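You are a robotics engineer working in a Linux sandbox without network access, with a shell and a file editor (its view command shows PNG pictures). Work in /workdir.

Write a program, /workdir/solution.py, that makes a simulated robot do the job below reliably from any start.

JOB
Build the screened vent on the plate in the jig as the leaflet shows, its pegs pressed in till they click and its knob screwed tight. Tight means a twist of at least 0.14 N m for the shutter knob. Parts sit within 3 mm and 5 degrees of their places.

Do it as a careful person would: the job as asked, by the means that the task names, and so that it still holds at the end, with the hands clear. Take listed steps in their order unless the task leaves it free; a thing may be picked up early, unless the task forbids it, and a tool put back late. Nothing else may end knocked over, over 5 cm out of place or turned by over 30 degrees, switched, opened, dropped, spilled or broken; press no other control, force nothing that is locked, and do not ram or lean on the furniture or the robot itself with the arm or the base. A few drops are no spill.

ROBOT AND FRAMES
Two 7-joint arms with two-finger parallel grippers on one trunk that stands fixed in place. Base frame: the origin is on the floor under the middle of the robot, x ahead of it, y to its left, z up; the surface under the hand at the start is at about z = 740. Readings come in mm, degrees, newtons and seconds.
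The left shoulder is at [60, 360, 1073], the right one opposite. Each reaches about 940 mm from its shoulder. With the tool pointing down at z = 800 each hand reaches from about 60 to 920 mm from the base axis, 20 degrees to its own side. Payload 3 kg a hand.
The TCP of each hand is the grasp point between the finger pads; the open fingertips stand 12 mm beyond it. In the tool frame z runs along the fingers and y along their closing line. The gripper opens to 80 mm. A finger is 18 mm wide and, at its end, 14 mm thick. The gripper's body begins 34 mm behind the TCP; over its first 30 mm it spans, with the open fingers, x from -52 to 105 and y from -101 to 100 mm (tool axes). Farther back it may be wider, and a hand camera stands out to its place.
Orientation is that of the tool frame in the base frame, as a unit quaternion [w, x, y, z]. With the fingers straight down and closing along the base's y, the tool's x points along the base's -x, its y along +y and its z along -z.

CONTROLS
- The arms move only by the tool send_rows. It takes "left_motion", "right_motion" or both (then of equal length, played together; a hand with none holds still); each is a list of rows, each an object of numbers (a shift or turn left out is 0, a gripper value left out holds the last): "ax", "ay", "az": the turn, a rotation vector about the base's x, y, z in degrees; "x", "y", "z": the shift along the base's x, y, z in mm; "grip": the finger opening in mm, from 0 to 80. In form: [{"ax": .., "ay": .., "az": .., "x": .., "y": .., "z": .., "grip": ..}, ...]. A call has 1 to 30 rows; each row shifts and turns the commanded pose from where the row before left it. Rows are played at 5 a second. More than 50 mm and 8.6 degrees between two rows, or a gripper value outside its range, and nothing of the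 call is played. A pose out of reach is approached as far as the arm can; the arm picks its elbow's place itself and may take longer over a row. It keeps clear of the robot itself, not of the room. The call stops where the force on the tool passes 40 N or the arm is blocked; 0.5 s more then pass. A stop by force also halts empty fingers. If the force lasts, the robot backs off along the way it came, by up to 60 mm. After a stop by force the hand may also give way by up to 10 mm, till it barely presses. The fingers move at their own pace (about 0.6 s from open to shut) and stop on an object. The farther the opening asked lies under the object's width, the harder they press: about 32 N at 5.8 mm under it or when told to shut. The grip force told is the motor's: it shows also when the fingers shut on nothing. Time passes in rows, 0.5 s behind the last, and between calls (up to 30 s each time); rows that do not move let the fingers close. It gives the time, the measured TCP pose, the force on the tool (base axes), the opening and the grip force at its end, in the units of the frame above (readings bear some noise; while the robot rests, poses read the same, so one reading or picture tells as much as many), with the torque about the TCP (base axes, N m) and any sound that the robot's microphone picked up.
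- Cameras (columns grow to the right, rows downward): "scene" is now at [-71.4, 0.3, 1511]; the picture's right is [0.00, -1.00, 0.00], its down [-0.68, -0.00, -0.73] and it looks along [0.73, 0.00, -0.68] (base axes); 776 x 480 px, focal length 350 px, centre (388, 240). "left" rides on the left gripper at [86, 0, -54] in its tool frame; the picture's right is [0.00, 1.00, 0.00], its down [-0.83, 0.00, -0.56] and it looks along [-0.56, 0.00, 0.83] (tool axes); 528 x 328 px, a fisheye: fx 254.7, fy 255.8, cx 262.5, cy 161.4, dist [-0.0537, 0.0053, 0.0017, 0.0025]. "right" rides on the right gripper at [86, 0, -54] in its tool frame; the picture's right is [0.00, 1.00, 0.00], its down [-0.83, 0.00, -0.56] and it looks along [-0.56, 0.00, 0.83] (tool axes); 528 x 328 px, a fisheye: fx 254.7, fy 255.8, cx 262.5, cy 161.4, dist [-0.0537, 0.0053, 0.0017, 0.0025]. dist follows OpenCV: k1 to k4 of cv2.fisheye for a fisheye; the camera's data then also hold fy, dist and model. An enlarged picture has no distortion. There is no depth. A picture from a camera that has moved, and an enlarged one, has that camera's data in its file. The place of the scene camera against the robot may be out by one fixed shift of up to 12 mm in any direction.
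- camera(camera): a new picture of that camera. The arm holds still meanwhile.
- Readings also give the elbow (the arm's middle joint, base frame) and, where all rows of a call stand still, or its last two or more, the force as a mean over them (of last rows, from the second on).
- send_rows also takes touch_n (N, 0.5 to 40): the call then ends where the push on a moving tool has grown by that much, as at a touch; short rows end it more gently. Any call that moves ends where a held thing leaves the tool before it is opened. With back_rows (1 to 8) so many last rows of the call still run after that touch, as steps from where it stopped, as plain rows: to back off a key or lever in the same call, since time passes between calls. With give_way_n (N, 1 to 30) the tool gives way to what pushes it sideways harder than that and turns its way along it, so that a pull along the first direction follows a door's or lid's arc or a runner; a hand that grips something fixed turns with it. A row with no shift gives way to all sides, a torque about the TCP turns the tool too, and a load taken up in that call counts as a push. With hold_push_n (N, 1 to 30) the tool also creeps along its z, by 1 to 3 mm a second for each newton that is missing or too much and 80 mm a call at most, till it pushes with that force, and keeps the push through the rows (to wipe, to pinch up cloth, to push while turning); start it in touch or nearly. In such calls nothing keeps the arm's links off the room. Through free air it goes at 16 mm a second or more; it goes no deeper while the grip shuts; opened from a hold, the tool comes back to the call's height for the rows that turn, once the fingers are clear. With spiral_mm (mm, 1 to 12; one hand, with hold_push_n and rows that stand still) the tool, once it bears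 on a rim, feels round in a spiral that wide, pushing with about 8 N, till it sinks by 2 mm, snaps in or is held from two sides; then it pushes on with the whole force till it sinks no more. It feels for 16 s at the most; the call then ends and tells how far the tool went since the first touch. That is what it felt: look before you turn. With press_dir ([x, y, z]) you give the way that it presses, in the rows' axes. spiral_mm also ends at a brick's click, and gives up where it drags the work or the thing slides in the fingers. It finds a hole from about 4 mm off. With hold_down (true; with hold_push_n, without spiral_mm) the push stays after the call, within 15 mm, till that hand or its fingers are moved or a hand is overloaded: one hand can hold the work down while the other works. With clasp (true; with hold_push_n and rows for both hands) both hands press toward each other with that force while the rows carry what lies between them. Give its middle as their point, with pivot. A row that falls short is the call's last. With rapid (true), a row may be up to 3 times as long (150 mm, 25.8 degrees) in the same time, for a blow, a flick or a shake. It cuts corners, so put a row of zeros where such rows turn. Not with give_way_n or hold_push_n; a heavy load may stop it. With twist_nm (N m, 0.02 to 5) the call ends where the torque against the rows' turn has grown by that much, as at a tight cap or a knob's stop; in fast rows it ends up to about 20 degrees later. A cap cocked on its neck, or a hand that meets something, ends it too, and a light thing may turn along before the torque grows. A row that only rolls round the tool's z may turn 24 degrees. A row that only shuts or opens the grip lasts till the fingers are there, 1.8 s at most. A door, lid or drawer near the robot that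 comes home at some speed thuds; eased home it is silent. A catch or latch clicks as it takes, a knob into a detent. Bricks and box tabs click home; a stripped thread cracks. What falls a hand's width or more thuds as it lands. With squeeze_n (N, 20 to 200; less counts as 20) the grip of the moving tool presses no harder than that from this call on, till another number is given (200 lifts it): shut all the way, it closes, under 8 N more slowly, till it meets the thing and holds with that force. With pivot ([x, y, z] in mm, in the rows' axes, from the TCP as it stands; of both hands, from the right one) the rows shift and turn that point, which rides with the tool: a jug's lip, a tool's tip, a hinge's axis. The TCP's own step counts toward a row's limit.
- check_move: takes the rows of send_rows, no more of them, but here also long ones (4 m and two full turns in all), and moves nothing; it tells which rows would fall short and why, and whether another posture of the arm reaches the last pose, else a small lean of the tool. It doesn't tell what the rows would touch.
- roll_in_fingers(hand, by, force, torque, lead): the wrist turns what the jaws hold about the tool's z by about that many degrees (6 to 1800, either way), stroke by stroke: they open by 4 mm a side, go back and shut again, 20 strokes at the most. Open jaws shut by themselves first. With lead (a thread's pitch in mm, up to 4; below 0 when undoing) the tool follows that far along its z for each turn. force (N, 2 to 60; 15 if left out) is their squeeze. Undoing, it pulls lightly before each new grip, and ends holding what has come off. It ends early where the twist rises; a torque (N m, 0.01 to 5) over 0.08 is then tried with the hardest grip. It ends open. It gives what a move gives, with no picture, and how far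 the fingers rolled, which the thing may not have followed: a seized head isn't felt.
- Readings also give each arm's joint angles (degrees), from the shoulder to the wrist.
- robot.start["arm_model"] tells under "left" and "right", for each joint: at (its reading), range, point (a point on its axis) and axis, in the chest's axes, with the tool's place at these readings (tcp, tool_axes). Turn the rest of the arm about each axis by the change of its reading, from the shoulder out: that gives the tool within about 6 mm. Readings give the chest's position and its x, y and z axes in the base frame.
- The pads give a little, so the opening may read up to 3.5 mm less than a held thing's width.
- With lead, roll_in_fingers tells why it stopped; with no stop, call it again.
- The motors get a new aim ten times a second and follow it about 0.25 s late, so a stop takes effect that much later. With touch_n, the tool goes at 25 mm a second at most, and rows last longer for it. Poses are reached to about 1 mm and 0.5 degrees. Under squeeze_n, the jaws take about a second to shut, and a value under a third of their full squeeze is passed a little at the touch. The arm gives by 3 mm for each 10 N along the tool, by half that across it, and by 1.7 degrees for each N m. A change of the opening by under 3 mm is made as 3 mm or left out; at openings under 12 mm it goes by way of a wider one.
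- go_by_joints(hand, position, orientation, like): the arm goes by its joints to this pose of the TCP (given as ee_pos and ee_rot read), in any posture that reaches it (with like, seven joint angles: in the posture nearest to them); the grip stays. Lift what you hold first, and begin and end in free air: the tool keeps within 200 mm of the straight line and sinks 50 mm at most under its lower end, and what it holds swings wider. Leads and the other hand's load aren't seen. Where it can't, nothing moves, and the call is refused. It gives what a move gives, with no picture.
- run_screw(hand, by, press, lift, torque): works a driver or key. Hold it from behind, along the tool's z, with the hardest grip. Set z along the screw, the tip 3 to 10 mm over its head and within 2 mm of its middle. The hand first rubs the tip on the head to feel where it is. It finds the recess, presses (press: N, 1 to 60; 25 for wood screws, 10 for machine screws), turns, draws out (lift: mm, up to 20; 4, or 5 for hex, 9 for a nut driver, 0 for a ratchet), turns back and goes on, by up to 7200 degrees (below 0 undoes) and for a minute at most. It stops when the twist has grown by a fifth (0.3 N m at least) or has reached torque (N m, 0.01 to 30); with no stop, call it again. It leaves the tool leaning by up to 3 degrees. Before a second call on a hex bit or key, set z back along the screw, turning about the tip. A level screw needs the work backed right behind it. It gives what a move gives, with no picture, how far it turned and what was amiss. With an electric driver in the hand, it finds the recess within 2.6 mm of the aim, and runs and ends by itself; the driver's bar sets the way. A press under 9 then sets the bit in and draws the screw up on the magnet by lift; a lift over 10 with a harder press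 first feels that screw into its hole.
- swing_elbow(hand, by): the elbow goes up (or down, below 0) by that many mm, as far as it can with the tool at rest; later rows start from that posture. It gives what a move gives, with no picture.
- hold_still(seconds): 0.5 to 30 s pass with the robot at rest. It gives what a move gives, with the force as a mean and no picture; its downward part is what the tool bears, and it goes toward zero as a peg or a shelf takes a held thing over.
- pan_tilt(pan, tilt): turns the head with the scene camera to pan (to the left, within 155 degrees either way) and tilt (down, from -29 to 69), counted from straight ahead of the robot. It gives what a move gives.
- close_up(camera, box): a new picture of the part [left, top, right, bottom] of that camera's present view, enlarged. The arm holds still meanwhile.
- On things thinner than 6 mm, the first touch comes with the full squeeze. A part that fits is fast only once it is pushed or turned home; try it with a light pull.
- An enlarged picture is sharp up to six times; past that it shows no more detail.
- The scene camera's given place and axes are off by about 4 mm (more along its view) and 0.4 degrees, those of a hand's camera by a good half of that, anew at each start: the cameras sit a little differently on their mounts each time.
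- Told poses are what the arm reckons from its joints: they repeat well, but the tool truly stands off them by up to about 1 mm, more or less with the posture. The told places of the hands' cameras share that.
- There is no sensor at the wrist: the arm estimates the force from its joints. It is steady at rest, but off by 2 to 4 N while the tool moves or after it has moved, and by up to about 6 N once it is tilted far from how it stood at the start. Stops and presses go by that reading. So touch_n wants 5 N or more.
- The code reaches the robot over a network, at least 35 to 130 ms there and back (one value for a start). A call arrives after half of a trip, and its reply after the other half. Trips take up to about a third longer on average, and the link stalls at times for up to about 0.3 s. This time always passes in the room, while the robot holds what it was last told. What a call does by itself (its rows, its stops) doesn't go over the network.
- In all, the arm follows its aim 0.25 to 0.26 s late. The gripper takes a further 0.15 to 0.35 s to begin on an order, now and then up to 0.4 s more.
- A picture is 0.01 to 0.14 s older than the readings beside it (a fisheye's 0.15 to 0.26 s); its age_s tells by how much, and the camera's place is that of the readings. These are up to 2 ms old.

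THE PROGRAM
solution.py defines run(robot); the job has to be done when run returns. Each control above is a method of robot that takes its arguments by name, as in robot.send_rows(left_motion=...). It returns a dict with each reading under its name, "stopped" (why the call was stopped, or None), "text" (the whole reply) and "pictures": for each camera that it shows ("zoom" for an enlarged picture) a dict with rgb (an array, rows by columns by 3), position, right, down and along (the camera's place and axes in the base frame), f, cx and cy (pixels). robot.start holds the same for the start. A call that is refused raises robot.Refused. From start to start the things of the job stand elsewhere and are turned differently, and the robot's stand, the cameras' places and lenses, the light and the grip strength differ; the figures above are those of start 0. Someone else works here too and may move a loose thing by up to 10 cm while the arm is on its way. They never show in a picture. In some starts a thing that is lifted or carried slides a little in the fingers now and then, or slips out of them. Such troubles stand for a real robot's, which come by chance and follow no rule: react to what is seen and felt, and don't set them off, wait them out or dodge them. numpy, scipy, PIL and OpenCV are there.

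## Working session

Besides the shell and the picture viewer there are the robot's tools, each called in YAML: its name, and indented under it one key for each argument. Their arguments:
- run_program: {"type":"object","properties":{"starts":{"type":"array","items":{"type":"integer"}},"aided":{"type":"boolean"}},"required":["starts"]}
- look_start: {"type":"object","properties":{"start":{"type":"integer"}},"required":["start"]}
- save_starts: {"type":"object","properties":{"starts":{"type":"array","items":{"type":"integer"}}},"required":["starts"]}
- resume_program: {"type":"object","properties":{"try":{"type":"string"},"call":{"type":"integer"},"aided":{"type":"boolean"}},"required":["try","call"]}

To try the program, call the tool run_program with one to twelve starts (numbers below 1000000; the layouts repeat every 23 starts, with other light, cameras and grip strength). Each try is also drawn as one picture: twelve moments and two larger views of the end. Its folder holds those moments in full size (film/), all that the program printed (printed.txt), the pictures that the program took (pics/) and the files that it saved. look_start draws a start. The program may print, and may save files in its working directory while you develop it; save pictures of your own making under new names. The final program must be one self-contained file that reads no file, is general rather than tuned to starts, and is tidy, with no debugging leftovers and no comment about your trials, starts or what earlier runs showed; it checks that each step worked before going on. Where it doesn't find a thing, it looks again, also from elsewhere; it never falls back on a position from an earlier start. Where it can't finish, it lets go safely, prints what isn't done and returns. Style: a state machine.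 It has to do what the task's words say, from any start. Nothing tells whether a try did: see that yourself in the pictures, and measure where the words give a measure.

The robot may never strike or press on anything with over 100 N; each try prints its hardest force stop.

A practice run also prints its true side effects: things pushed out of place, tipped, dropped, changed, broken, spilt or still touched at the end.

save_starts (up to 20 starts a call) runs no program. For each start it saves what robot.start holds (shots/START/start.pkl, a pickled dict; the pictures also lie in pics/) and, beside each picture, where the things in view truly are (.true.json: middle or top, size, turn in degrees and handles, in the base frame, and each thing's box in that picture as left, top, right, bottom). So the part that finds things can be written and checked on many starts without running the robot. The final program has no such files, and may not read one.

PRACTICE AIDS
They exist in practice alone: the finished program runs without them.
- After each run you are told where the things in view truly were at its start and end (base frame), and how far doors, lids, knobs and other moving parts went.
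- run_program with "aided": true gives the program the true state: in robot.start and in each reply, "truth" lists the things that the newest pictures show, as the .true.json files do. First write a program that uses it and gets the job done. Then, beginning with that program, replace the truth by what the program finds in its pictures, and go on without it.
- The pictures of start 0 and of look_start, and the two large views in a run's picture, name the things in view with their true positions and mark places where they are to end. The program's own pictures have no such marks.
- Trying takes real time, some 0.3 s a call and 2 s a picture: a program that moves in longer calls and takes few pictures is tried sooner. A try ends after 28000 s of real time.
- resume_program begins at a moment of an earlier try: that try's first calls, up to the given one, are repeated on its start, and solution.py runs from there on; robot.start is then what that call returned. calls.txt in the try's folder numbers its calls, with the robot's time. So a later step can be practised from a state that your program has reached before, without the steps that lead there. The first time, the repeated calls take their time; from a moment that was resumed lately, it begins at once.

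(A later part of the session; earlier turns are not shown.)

```bash
cd /workdir && ls && wc -l src/* && cat solution.py && cat dev/stub
```

```text
data
dev
pics
runs
shots
solution.py
src
start0
   180 src/a_geometry.py
   160 src/b_shapes.py
   169 src/c_vision.py
   257 src/d_arms.py
   331 src/e_bench.py
   138 src/f_grasps.py
   382 src/g_handling.py
   468 src/h_job.py
  2085 total
import sys; sys.path.insert(0,'/workdir/dev')
from harness import *
def run(robot):
  with session():
    B=Bench(Link(Proxy(robot))); h=B.hands[0]
    B.park(h,unwind=True); print(h.tool[:3,3].round(),h.reading('joint angles'))
#!/bin/bash
# stub ["'RUN',N"]
printf "import sys; sys.path.insert(0,'/workdir/dev')\nfrom harness import *\ndef run(robot): go(robot${1:+,$1})\n" > /workdir/solution.py
```

```bash
cd /workdir && cat dev/harness.py && cat dev/build.py
```

```text
"""dev only: logs calls, draws fits, saves state for resume"""
import sys,time,pickle,os,traceback,contextlib
import core
from core import *
LOG=open('log.txt','w',buffering=1); N=[0]; DRAWN=[]; DEPTH=[0]; TRUTH=[None]
def log(*a): print('%4d'%N[0],' '*DEPTH[0],*a,file=LOG)
core.log=log
def fmt(a):
    if isinstance(a,np.ndarray):
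        if a.shape==(4,4): return '<%.1f %.1f %.1f y%.1f z%s>'%(*a[:3,3],heading(a[:3,1])-90,np.round(a[:3,2],2).tolist())
        return str(np.round(a,1).tolist()) if a.size<7 else 'arr'
    if isinstance(a,Thing): return a.shape.name+fmt(a.pose)
    if isinstance(a,Shape): return a.name
    if isinstance(a,Hand): return a.side
    if isinstance(a,Fit): return 'Fit %.2f/%.2f %s'%(a.score,a.share,fmt(a.pose))
    if isinstance(a,Plan): return 'Plan %.1f %s g%s op%.0f goal%s'%(a.cost,fmt(a.hand),fmt(a.grasp),a.opening,fmt(a.goal))
    if isinstance(a,Slide): return 'Slide %.1f %s %s op%.0f %s top=%s'%(a.cost,fmt(a.hand),fmt(a.start),a.opening,fmt(a.shift),a.on_top)
    if isinstance(a,(float,np.floating)): return '%.2f'%a
    if isinstance(a,(bool,np.bool_,int,str,type(None))): return str(a)
    if isinstance(a,(list,tuple)) and len(a)<4 and type(a) in (list,tuple): return '['+', '.join(map(fmt,a))+']'
    return '.'
class Proxy:
    def __init__(s,r): s.r=r; s.start=r.start; s.Refused=r.Refused
    def __getattr__(s,n):
        if n.startswith('__') or n=='r': raise AttributeError(n)
        def f(**k):
            N[0]+=1; r=getattr(s.r,n)(**k)
            if n!='close_up':
                h='left' if 'left_motion' in k or k.get('hand')=='left' else 'right'
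                o={a:b for a,b in k.items() if not a.endswith('motion')}
                extra=[l for l in r['text'].split('\n') if not l.startswith(('left_','right_','clock','chest','head','left joints','right joints')) and l.strip()]
                if o or r['stopped'] or any(w in r['text'] for w in ('heard','click','thud','crack','short')) or VERBOSE:
                    log('  >',n,h,len(k.get(h+'_motion',[])),o,r[h+'_ee_pos'],'F',r[h+'_contact_force'],'T',r[h+'_torque'],'gap',r[h+'_finger_gap'],' | '.join(extra)[:260])
            if 'heard' in r['text'] and not SEEN: SEEN.append(1); log('KEYS',{k:v for k,v in r.items() if not k.startswith(('left','right','chest','text','truth','pictures'))})
            if r.get('truth'): TRUTH[0]=r['truth']
            return r
        return f
VERBOSE=False; SEEN=[]
def trace(owner,names):
    for n in names.split():
        def mk(f,n):
            def g(*a,**k):
                args=' '.join(fmt(x) for x in list(a)+list(k.values()) if fmt(x)!='.'); t0=time.process_time()
                if n.lower() not in QUIET: log(n,args)
                DEPTH[0]+=1
                try: r=f(*a,**k)
                finally: DEPTH[0]-=1
                if r is not None and fmt(r)!='.': log(' =',n if n in QUIET else '',fmt(r),'(%.0fs)'%(time.process_time()-t0) if time.process_time()-t0>4 else '')
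                return r
            return g
        if hasattr(owner,n): setattr(owner,n,mk(getattr(owner,n),n))
QUIET=set('recognise plan_direct plan_by_stages see_held see_thing'.split())
_fit=core.fit
def fit2(shape,start,views,blockers=NOTHING,*a,**k):
    F=_fit(shape,start,views,blockers,*a,**k)
    for v in views:
        b=v.__dict__.setdefault('best',{})
        if shape.name not in b or F.score>b[shape.name][1].score: b[shape.name]=(shape,F,blockers)
    return F
core.fit=fit2
_init=View.__init__
def flush(keep=0):
    os.makedirs('v',exist_ok=True)
    while len(DRAWN)>keep:
        n,v=DRAWN.pop(0); im=rgb_of(v); txt=str(n)
        for sh,F,bl in v.__dict__.get('best',{}).values(): draw(im,v,sh,F.pose,blockers=bl); txt+=' %s %.2f'%(sh.name[:3],F.score)
        cv2.imwrite('v/%04d.jpg'%n,label(im,txt)[...,::-1])
        if v.tool is not None: pickle.dump(dict(rgb=rgb_of(v),f=v.f,cx=v.centre[0],cy=v.centre[1],camera=v.camera,tool=v.tool,blockers=(v.blockers.middle,v.blockers.axes,v.blockers.half),best={k:(F.pose,F.score) for k,(s,F,b) in v.__dict__.get('best',{}).items()},truth=v.truth),open('v/%04d.pkl'%n,'wb')) if KEEP else None
KEEP=True
def init2(s,*a,**k): _init(s,*a,**k); s.truth=TRUTH[0]; DRAWN.append((N[0],s)); flush(12)
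View.__init__=init2
class P(pickle.Pickler):
    def persistent_id(s,o): return ('S',o.name) if isinstance(o,Shape) else ('R',) if isinstance(o,Proxy) else None
def save(job): P(open('state%d.pkl'%N[0],'wb')).dump(job)
def load(path,n,robot):
    class U(pickle.Unpickler):
        def persistent_load(s,i): return robot if i[0]=='R' else getattr(core,i[1].upper())
    N[0]=n; return U(open('/workdir/runs/%s/state%d.pkl'%(path,n),'rb')).load()
trace(Bench,'measure take_stock')
trace(Hand,"calibrate"); trace(Handling,"plan_slide slide plan_direct plan_by_stages see_thing plan_at pick set_down let_go line_up fetch"); core.fmt=fmt
@contextlib.contextmanager
def session():
    try: yield
    except Exception: log(traceback.format_exc()); print(traceback.format_exc()[-600:])
    finally: flush()
def truth(name,near=None):
    L=[t for t in TRUTH[0] or [] if name in t['name']]
    if not L: return None
    t=min(L,key=lambda t:np.linalg.norm(np.array(t['centre'])-near)) if near is not None else L[0]
    return '%s yaw%s tilt%s %s'%(t['centre'],t['yaw'],t['tilt'],t['foot_top_z'])
core.truth=truth
def again(j,f,*a):
    for k in range(3):
        try: return f(*a)
        except Trouble as e:
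            log('TROUBLE',e)
            for h in j.bench.hands:
                if h.part and h.gap>5: raise
                if h.part:
                    p=h.part; h.part=None; h.move(raised(h.aim,40),12); h.grip(80)

_step=Job.step
def step(s,state):
    s.now=state; log('STATE',state.name); save(s); return _step(s,state)
Job.step=step
def go(robot,run=None,n=None):
  with session():
    if run: j=load(run,n,Proxy(robot)); j.bench.link.readings=robot.start; j.work(j.now)
    else: Job(Proxy(robot)).work()
def twist_test():
    "after tightening: log torque against angle"
    _t=Job.tighten
    def t(j):
        r=_t(j); part=j.knob.part; plan=j.plan_strokes(pose(part.pose[:3,3]*[1,1,0]+Z*(j.jig.pose[2,3]+SHUTTER_THICK))); h=plan.hand
        j.bench.travel(h,raised(plan.goal@plan.grasp,HOVER)); view=h.look(part.boxes.grown(60).corners())
        axis=j.handling.see_thing(view,part,plan.goal).pose[:3,3]; h.grip(plan.opening); h.shift(view.tool,pose(axis)@plan.grasp,5,touch_n=9); h.grip(0); t0=h.tool
        for by in [0]+[1.5]*6+[4]*8+[-4]*3:
            h.follow([turned(h.aim,-Z*by,axis)],turn_pace=3,rest=3); h.look(square(axis,40)); h.play([{}]*2)
            log('tw',round(apart(t0,h.tool)[1],1),h.reading('torque'),h.reading('finger_force'),h.gap,truth('knob'),truth('shutter'),j.bench.link.readings.get('heard'))
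        h.grip(plan.opening); h.move(raised(h.aim,HOVER),12); return r
    Job.tighten=t
def drops(robot,**wanted):
    "dev only: lets parts go in mid-travel to practise the recovery; wanted = shape name -> chance per travel, most drops"
    rng=np.random.default_rng(int(abs(robot.start['right_ee_pos'][0]*1000+robot.start['left_ee_pos'][1]*10))); left={k:v[1] for k,v in wanted.items()}
    _travel,_play=Hand.travel,Hand.play; armed=[False]
    def travel(s,*a):
        n=s.part.shape.name if s.part else None
        armed[0]=bool(left.get(n)) and rng.random()<wanted[n][0]
        try: return _travel(s,*a)
        finally: armed[0]=False
    def play(s,rows,**o):
        if armed[0] and len(rows)>7:
            armed[0]=False; left[s.part.shape.name]-=1; k=int(rng.integers(1,len(rows)-4)); rows=[dict(r) for r in rows[:k+4]]; rows[k]['grip']=min(80,s.gap+12)
            _play(s,rows,**o); _play(s,[{'grip':0}]); s.aim=s.tool; log('DROP',s.part.shape.name,fmt(s.tool)); return 'dropped '+s.part.shape.name
        return _play(s,rows,**o)
    Hand.travel,Hand.play=travel,play
def upgrade(j):
    for t in j.bench.things: t.__dict__.setdefault('bad_grasps',[]); t.__dict__.setdefault('members',()); t.__dict__.setdefault('vain_searches',0)
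    for s in [j.screen,j.shutter,j.far_guide,j.near_guide,j.knob,*j.pegs]: s.__dict__.setdefault('pushes',s.__dict__.get('presses',0))
    return j
_load=load
def load(*a): return upgrade(_load(*a))
"concatenates src into the final solution.py, without the log lines"
import glob,re,ast,sys
parts=[open(f).read().strip('\n') for f in sorted(glob.glob('/workdir/src/[a-z]_*.py'))]
s='\n\n\n'.join(parts)+'\n'
s=''.join(l for l in s.splitlines(True) if not re.match(r'\s*log\(',l))
s=re.sub(r'[ \t]+\n','\n',s); s=re.sub(r'\n{4,}','\n\n\n',s)
tree=ast.parse(s)
for i,l in enumerate(s.splitlines(),1):
    if len(l)>120: print('long',i,len(l),l.strip()[:70])
    if re.search(r'\b(log|fmt|truth)\(',l): print('DEV',i,l)
names=[n.id for n in ast.walk(tree) if isinstance(n,ast.Name) and isinstance(n.ctx,ast.Load)]+[n.attr for n in ast.walk(tree) if isinstance(n,ast.Attribute) and isinstance(n.ctx,ast.Load)]
for n in ast.walk(tree):
    if isinstance(n,(ast.FunctionDef,ast.ClassDef)) and n.name not in names and not n.name.startswith('__') and n.name!='run': print('unused',n.name)
    if isinstance(n,ast.FunctionDef):
        loads={m.id for m in ast.walk(n) if isinstance(m,ast.Name) and isinstance(m.ctx,ast.Load)}
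        for m in ast.walk(n):
            if isinstance(m,ast.Name) and isinstance(m.ctx,ast.Store) and m.id not in loads and m.id!='_': print('unused local',n.name,m.id)
        for a in n.args.args:
            if a.arg not in loads and a.arg not in('self','cls'): print('unused arg',n.name,a.arg)
for n in tree.body:
    if isinstance(n,ast.Assign):
        for m in ast.walk(n.targets[0]):
            if isinstance(m,ast.Name) and m.id not in names: print('unused const',m.id)
open(sys.argv[1] if len(sys.argv)>1 else '/workdir/solution.py','w').write(s); print(len(s.splitlines()),'lines')
```

```bash
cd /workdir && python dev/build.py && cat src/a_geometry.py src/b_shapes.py
```

```text
2075 lines
"""Builds the screened vent on the plate in the jig: screen, shutter, two guides, four pegs, knob.

Things are found by fitting their edges in enlarged pictures. Grasps are chosen by reach and clearance.
Lengths are in mm and angles in degrees; a pose is a 4 x 4 matrix.
"""
import collections
import contextlib
import enum
import itertools
from typing import NamedTuple

import cv2
import numpy as np
from scipy import fft, ndimage
from scipy.spatial.transform import Rotation

# ---------------------------------------------------------------- geometry

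X, Y, Z = np.eye(3)


def unit(v):
    return v / np.maximum(np.linalg.norm(v, axis=-1, keepdims=True), 1e-9)


def turn(vector):
    return Rotation.from_rotvec(np.asarray(vector, float), degrees=True).as_matrix()


def turn_vector(rotation):
    return Rotation.from_matrix(rotation).as_rotvec(degrees=True)


def pose(position=(0, 0, 0), rotation=np.eye(3)):
    result = np.eye(4)
    result[:3, :3], result[:3, 3] = rotation, position
    return result


def inverse(t):
    return pose(-t[:3, :3].T @ t[:3, 3], t[:3, :3].T)


def apply(t, points):
    return np.asarray(points, float) @ t[:3, :3].T + t[:3, 3]


def shifted(t, shift):
    return pose(t[:3, 3] + shift, t[:3, :3])


def turned(t, vector, about):
    """The pose turned by a rotation vector about a point."""
    rotation = turn(vector)
    return pose(about + rotation @ (t[:3, 3] - about), rotation @ t[:3, :3])


def raised(poses, by):
    return pose(Z * by) @ poses


def dot(a, b):
    return np.sum(a * b, -1, keepdims=True)


def heading(v):
    return np.degrees(np.arctan2(v[..., 1], v[..., 0]))


def direction(angle):
    return np.array([np.cos(np.radians(angle)), np.sin(np.radians(angle)), 0.0])


def wrap(angle):
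    return (angle + 180) % 360 - 180


def angle_between(a, b):
    return np.degrees(np.arccos(np.clip(unit(a) @ unit(b), -1, 1)))


def least_turn(a, b):
    """The smallest rotation vector that brings direction a to direction b."""
    return unit(np.cross(a, b)) * angle_between(a, b)


def between(a, b, shares, spin=0):
    """Poses on the way from a to b: a turn about the vertical (spin adds whole turns) and a tilt, side by side."""
    z, w = Rotation.from_matrix(b[:3, :3] @ a[:3, :3].T).as_quat()[2:]
    yaw = wrap(2 * np.degrees(np.arctan2(z, w))) + 360 * spin
    tilt = turn_vector(turn(-Z * yaw) @ b[:3, :3] @ a[:3, :3].T)
    shares = np.reshape(shares, (-1, 1))
    poses = np.tile(np.eye(4), (len(shares), 1, 1))
    poses[:, :3, :3] = turn(shares * Z * yaw) @ turn(shares * tilt) @ a[:3, :3]
    poses[:, :3, 3] = a[:3, 3] + shares * (b[:3, 3] - a[:3, 3])
    return poses


def steps(poses):
    """The shifts and rotation vectors from each pose to the next."""
    poses = np.asarray(poses)
    return np.diff(poses[:, :3, 3], axis=0), turn_vector(poses[1:, :3, :3] @ poses[:-1, :3, :3].transpose(0, 2, 1))


def apart(a, b):
    """Distance and angle between two poses."""
    return tuple(float(np.linalg.norm(step)) for step in steps([a, b]))


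class Boxes:
    """Oriented boxes: middles, axes (as columns) and half sizes."""

    def __init__(self, middle, axes, half):
        self.middle, self.axes, self.half = middle, axes, half

    @classmethod
    def spanning(cls, *spans):
        """Upright boxes, each given as (x0, x1, y0, y1, z0, z1)."""
        spans = np.array(spans, float).reshape(-1, 3, 2)
        return cls(spans.mean(2), np.tile(np.eye(3), (len(spans), 1, 1)), np.abs(np.diff(spans)[..., 0]) / 2)

    def __len__(self):
        return len(self.middle)

    def __getitem__(self, which):
        return Boxes(self.middle[which], self.axes[which], self.half[which])

    def __add__(self, other):
        return Boxes(*(np.concatenate(pair) for pair in
                       ((self.middle, other.middle), (self.axes, other.axes), (self.half, other.half))))

    def at(self, t):
        return Boxes(apply(t, self.middle), t[:3, :3] @ self.axes, self.half)

    def grown(self, by):
        return Boxes(self.middle, self.axes, self.half + by)

    def corners(self):
        signs = np.array(list(itertools.product((-1, 1), repeat=3)))
        return self.middle[:, None] + np.einsum("bij,bkj->bki", self.axes, signs * self.half[:, None])

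    def local(self, points):
        return np.einsum("pbi,bij->pbj", np.reshape(points, (-1, 1, 3)) - self.middle, self.axes)

    def distance(self, points):
        """Distance of every point from every box."""
        return np.linalg.norm(np.maximum(np.abs(self.local(points)) - self.half, 0), axis=2)

    def hide(self, points, eye):
        """Which of the points lie behind a box as seen from the eye."""
        start = self.local(points)
        way = self.local(eye) - start
        way[np.abs(way) < 1e-9] = 1e-9
        a, b = (-self.half - start) / way, (self.half - start) / way
        enter, leave = np.minimum(a, b).max(2), np.maximum(a, b).min(2)
        return ((enter < leave) & (leave > 0) & (enter < 1)).any(1)

    def clearance(self, poses, others, horizon=30.0):
        """For each pose of these boxes, their least separation from the others, at most the horizon."""
        poses = np.reshape(poses, (-1, 4, 4))
        middle = (np.einsum("kij,bj->kbi", poses[:, :3, :3], self.middle) + poses[:, None, :3, 3]).reshape(-1, 3)
        axes = (poses[:, None, :3, :3] @ self.axes).reshape(-1, 3, 3)
        half = np.tile(self.half, (len(poses), 1))
        extent = np.einsum("bij,bj->bi", np.abs(axes), half)
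        other_extent = np.einsum("bij,bj->bi", np.abs(others.axes), others.half)
        rough = (np.abs(middle[:, None] - others.middle) - extent[:, None] - other_extent).max(2)
        mine, theirs = np.nonzero(rough < horizon)
        a, b = axes[mine].transpose(0, 2, 1), others.axes[theirs].transpose(0, 2, 1)
        tests = unit(np.concatenate([a, b, np.cross(a[:, :, None], b[:, None]).reshape(-1, 9, 3)], 1))
        gap = (np.abs(tests @ (middle[mine] - others.middle[theirs])[..., None])
               - np.abs(tests @ axes[mine]) @ half[mine, :, None]
               - np.abs(tests @ others.axes[theirs]) @ others.half[theirs, :, None])[..., 0]
        gap[np.linalg.norm(tests, axis=2) < 0.5] = -np.inf
        least = np.full(len(poses), float(horizon))
        np.minimum.at(least, mine // len(self), gap.max(1))
        return least


NOTHING = Boxes.spanning()


# ---------------------------------------------------------------- shapes


def line(a, b, spacing=3.0):
    """Points along an edge, with its direction."""
    a, b = np.array(a, float), np.array(b, float)
    count = max(2, int(np.linalg.norm(b - a) / spacing))
    points = a + (b - a) * ((np.arange(count) + 0.5) / count)[:, None]
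    return np.hstack([points, np.tile(unit(b - a), (count, 1))])


def rectangle(x0, x1, y0, y1, z, spacing=3.0):
    corners = [(x0, y0, z), (x1, y0, z), (x1, y1, z), (x0, y1, z)]
    return np.vstack([line(corners[i - 1], corners[i], spacing) for i in range(4)])


def ring(x, y, z, radius, count=16):
    angles = np.arange(count) * 2 * np.pi / count
    c, s, zero = np.cos(angles), np.sin(angles), np.zeros(count)
    return np.stack([x + radius * c, y + radius * s, z + zero, -s, c, zero], 1)


def block(x0, x1, y0, y1, z0, z1, spacing=3.0):
    return np.vstack([rectangle(x0, x1, y0, y1, z, spacing) for z in (z0, z1)]
                     + [line((x, y, z0), (x, y, z1), spacing) for x in (x0, x1) for y in (y0, y1)])


class Shape:
    """A rigid thing: the boxes that hold it, its edges, and the (z, radius) profile of a turned part of it."""

    def __init__(self, name, boxes, edges=(), profile=(), screens=None):
        self.name, self.boxes = name, boxes
        self.edges = np.vstack([np.zeros((0, 6)), *edges])
        self.profile = np.reshape(profile, (-1, 2)).astype(float)
        self.turned = len(self.profile) > 0
        self.screens = (boxes if screens is None else screens).grown(-0.15)
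        self.radius = np.linalg.norm(boxes.corners(), axis=2).max()

    def outline(self, eye):
        """The points and directions of the edges that show from an eye in the shape's own frame."""
        edges = np.vstack([self.edges, *self._turned_edges(eye)])
        hidden = self.screens.hide(edges[:, :3], eye)
        if self.turned:
            rays = edges[:, None, :3] + unit(eye - edges[:, :3])[:, None] * np.geomspace(0.7, 45, 22)[:, None]
            radius = np.interp(rays[..., 2], *self.profile.T, left=0, right=0)
            hidden |= (np.hypot(rays[..., 0], rays[..., 1]) < radius - 0.12).any(1)
        return edges[~hidden, :3], edges[~hidden, 3:]

    def _turned_edges(self, eye):
        """The rings that are sharp or lie on the silhouette, and the silhouette's lines between them."""
        normals = np.vstack([(-1, 0), unit(np.diff(self.profile, axis=0))[:, ::-1] * [-1, 1], (1, 0)])
        for (z, radius), below, above in zip(self.profile, normals, normals[1:]):
            edge = ring(0, 0, z, radius, int(radius * 4) + 4)
            sight = np.column_stack([np.full(len(edge), eye[2] - z), edge[:, :2] @ eye[:2] / radius - radius])
            yield edge[((sight @ below) * (sight @ above) < 0) | (below @ above < 0.5)]
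        for (z0, r0), (z1, r1) in zip(self.profile, self.profile[1:]):
            cosine = (r0 + (r1 - r0) / (z1 - z0) * (eye[2] - z0)) / max(np.hypot(*eye[:2]), 1e-6)
            if abs(cosine) < 1 and z1 - z0 > 1:
                for side in (-1, 1):
                    out = direction(heading(eye) + side * np.degrees(np.arccos(cosine)))
                    yield line(out * r0 + Z * z0, out * r1 + Z * z1, 1.2)


SIDES = (-1, 1)
SLOTS = (-57.5, -23.7, 23.7, 57.5)
HOLE_X, HOLE_Y = 43.0, 85.0
SCREEN_THICK, SHUTTER_THICK, STUD_HIGH, GUIDE_THICK = 5.0, 11.0, 11.0, 18.0
GUIDE_HOLE, GUIDE_REBATE = 3.5, 6.0
PEG_HEAD, PEG_LONG = 12.0, 42.0
KNOB_HIGH = 37.0

# The jig's frame lies in the middle of the plate's top, x across the plate and away from the robot.
PLATE_HIGH = 28.0
POSTS = [span for a in SIDES for b in SIDES for span in
         ((a * 57.8, a * 70, b * 70, b * 122.3, -16, 10), (a * 29.5, a * 70, b * 110.3, b * 122.3, -16, 10))]
JIG = Shape(
    "jig",
    Boxes.spanning((-88, 88, -140, 140, -PLATE_HIGH, -16), (-57.5, 57.5, -110, 110, -16, 0), *POSTS),
    [rectangle(-57.5, 57.5, -110, 110, 0), rectangle(-88, 88, -140, 140, -16, 6),
     rectangle(-23.6, 23.6, -75.6, 75.6, 0)]
    + [ring(a * HOLE_X, b * HOLE_Y, 0, 4.1) for a in SIDES for b in SIDES]
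    + [rectangle(-17.8, 17.8, y - 7.8, y + 7.8, -5.5) for y in SLOTS],
    screens=Boxes.spanning((-88, 88, -140, 140, -PLATE_HIGH, -16), *POSTS,
                           *[(a * 23.6, a * 57.5, -110, 110, -16, 0) for a in SIDES],
                           *[(-57.5, 57.5, b * 75.6, b * 110, -16, 0) for b in SIDES]))

# The other frames lie in the middle of the thing's underside, x along its length.
RACK = Shape("rack", Boxes.spanning((-85, 85, -14, 14, 0, 28), (-100, 100, -14, 14, 0, 6)),
             [rectangle(-85, 85, -14, 14, 28), rectangle(-100, 100, -14, 14, 6)]
             + [ring(x, 0, 28, 4.6, 10) for x in (-67.5, -22.5, 22.5, 67.5)])
STAND = Shape("stand", Boxes.spanning((-80, 80, -45, 45, 0, 5), *[(-72, 72, a * 24, a * 36, 5, 14) for a in SIDES]),
              [rectangle(-80, 80, -45, 45, 5)] + [rectangle(-72, 72, a * 24, a * 36, 14, 6) for a in SIDES])
LEAFLET_LEAN = pose(rotation=turn(Y * 26))
LEAFLET = Shape("leaflet", Boxes.spanning((-8, 8, -212, 212, 0, 300)).at(LEAFLET_LEAN),
                [line(*apply(LEAFLET_LEAN, [(0, y0, z0), (0, y1, z1)]), 5) for y0, z0, y1, z1 in
                 [(-202, 0, 202, 0), (-194, 7, 194, 7), (-194, 136, 194, 136)]
                 + [(y, 7, y, 136) for y in (-202, -194, -97, 0, 97, 194, 202)]], screens=NOTHING)
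SCREEN = Shape("screen", Boxes.spanning((-75, 75, -23, 23, 0, SCREEN_THICK)),
               [block(-75, 75, -23, 23, 0, SCREEN_THICK), rectangle(-70, 70, -18, 18, SCREEN_THICK)])
SHUTTER = Shape("shutter",
                Boxes.spanning((-85, 85, -27, 27, 0, SHUTTER_THICK),
                               (-3, 3, -3, 3, SHUTTER_THICK, SHUTTER_THICK + STUD_HIGH)),
                [block(-85, 85, -27, 27, 0, SHUTTER_THICK)]
                + [rectangle(x - 8, x + 8, -18, 18, SHUTTER_THICK) for x in SLOTS])
GUIDE = Shape("guide", Boxes.spanning((-110, 110, -18, 18, 0, GUIDE_THICK)),
              [rectangle(-109.7, 109.7, -17.65, 17.65, GUIDE_THICK), line((-110, 18, 0), (110, 18, 0)),
               line((-102, -18, 11.3), (102, -18, 11.3))]
              + [line((x, y, 0), (x, y, GUIDE_THICK)) for x in (-110, 110) for y in (-18, 18)]
              + [line((x, -18, 0), (x, 18, 0)) for x in (-110, 110)]
              + [ring(a * HOLE_Y, GUIDE_HOLE, GUIDE_THICK, 4.5, 24) for a in SIDES])
KNOB = Shape("knob", Boxes.spanning((-11, 11, -11, 11, 0, 18), (-15.5, 15.5, -15.5, 15.5, 18, KNOB_HIGH)),
             profile=[(0, 11), (17, 10), (22.5, 15.5), (33.5, 15.5), (KNOB_HIGH, 11)], screens=NOTHING)

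# A peg's frame lies in the middle of its head, z pointing away from its tip.
PEG_TIP = PEG_LONG - PEG_HEAD / 2
PEG = Shape("peg", Boxes.spanning((-8, 8, -8, 8, -6, 6), (-4, 4, -4, 4, -PEG_TIP, -6)),
            profile=[(-PEG_TIP, 2.6), (1.6 - PEG_TIP, 4), (-6.01, 4), (-6, 8), (3.6, 8), (6, 5.6)], screens=NOTHING)
PARTS = SCREEN, SHUTTER, GUIDE, KNOB, PEG

GUIDE_X = 39.5
GUIDE_SEATS = [pose(X * side * GUIDE_X, turn(Z * -side * 90)) for side in SIDES]
JIG_WITH_GUIDES = Shape(
    "jig with guides", sum((GUIDE.boxes.at(seat) for seat in GUIDE_SEATS), JIG.screens.grown(0.15)),
    [JIG.edges] + [np.hstack([apply(seat, GUIDE.edges[:, :3]), GUIDE.edges[:, 3:] @ seat[:3, :3].T])
                   for seat in GUIDE_SEATS])
SHUTTER_IN_GUIDES = Shape(
    "shutter in guides",
    Boxes.spanning((-85, 85, -27, 27, 0, SHUTTER_THICK),
                   *[(-110, 110, a * (GUIDE_X - 17.65), a * (GUIDE_X + 17.65), 0, GUIDE_THICK) for a in SIDES]),
    [line((x, -18, SHUTTER_THICK), (x, 18, SHUTTER_THICK), 2) for x in (-85, 85, *np.add.outer(SLOTS, (-8, 8)).flat)]
    + [line((-70, y, GUIDE_THICK), (70, y, GUIDE_THICK))
       for y in np.outer(SIDES, (GUIDE_X - 17.65, GUIDE_X + 17.65)).flat])

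# The hand's shapes are given in the tool frame.
CAMERA_MOUNT = pose((85.6, 0, -55), turn(Y * -34.23) @ np.column_stack([Y, -X, Z]))
PALM = Boxes.spanning((-20, 20, -102, 102, -50, -34), (-31, 31, -104, 104, -125, -50), (-53, -28, -18, 18, -85, -44))
WRIST = Boxes.spanning((-50, 50, -85, 85, -190, -113), (-70, 70, -70, 70, -290, -190))
CAMERA_BODY = (Boxes.spanning((-15, 15, -14, 14, -27, 0)).at(CAMERA_MOUNT)
               + Boxes.spanning((20, 80, -6, 6, -98, -68)))


def finger_boxes(gap):
    steps = ((8.8, 0, 14, -6.4, 9), (6, 0, 14, 9, 11.5), (10, 7, 20, -15, -6.4), (10.5, 10, 25.5, -36, -15))
    return Boxes.spanning(*[(-wide, wide, side * (gap / 2 + y0), side * (gap / 2 + y1), z0, z1)
                            for wide, y0, y1, z0, z1 in steps for side in SIDES])


def hand_boxes(gap):
    return finger_boxes(gap) + PALM + WRIST + CAMERA_BODY


def finger_shape(gap):
    """The edges of the fingertips, in the frame of the hand's camera."""
    ends = np.array([((8.75, 0.5, -6.3), (8.75, 7.3, -6.3)), ((-8.75, 0.5, -6.3), (-8.75, 7.3, -6.3)),
                     ((7.7, 8.22, -6.3), (-7.7, 8.22, -6.3)), ((8.7, 9.2, -5.8), (8.7, 9.2, 6.7)),
                     ((8.2, 0.5, 9.1), (8.2, 12, 9.1)), ((8.7, 14.04, -5.8), (8.7, 14.04, 6.7))]) + Y * gap / 2
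    seen = inverse(CAMERA_MOUNT)
    return Shape("fingers", finger_boxes(gap).at(seen),
                 [line(*apply(seen, pair * [1, side, 1]), 0.5) for pair in ends for side in SIDES], screens=NOTHING)
```

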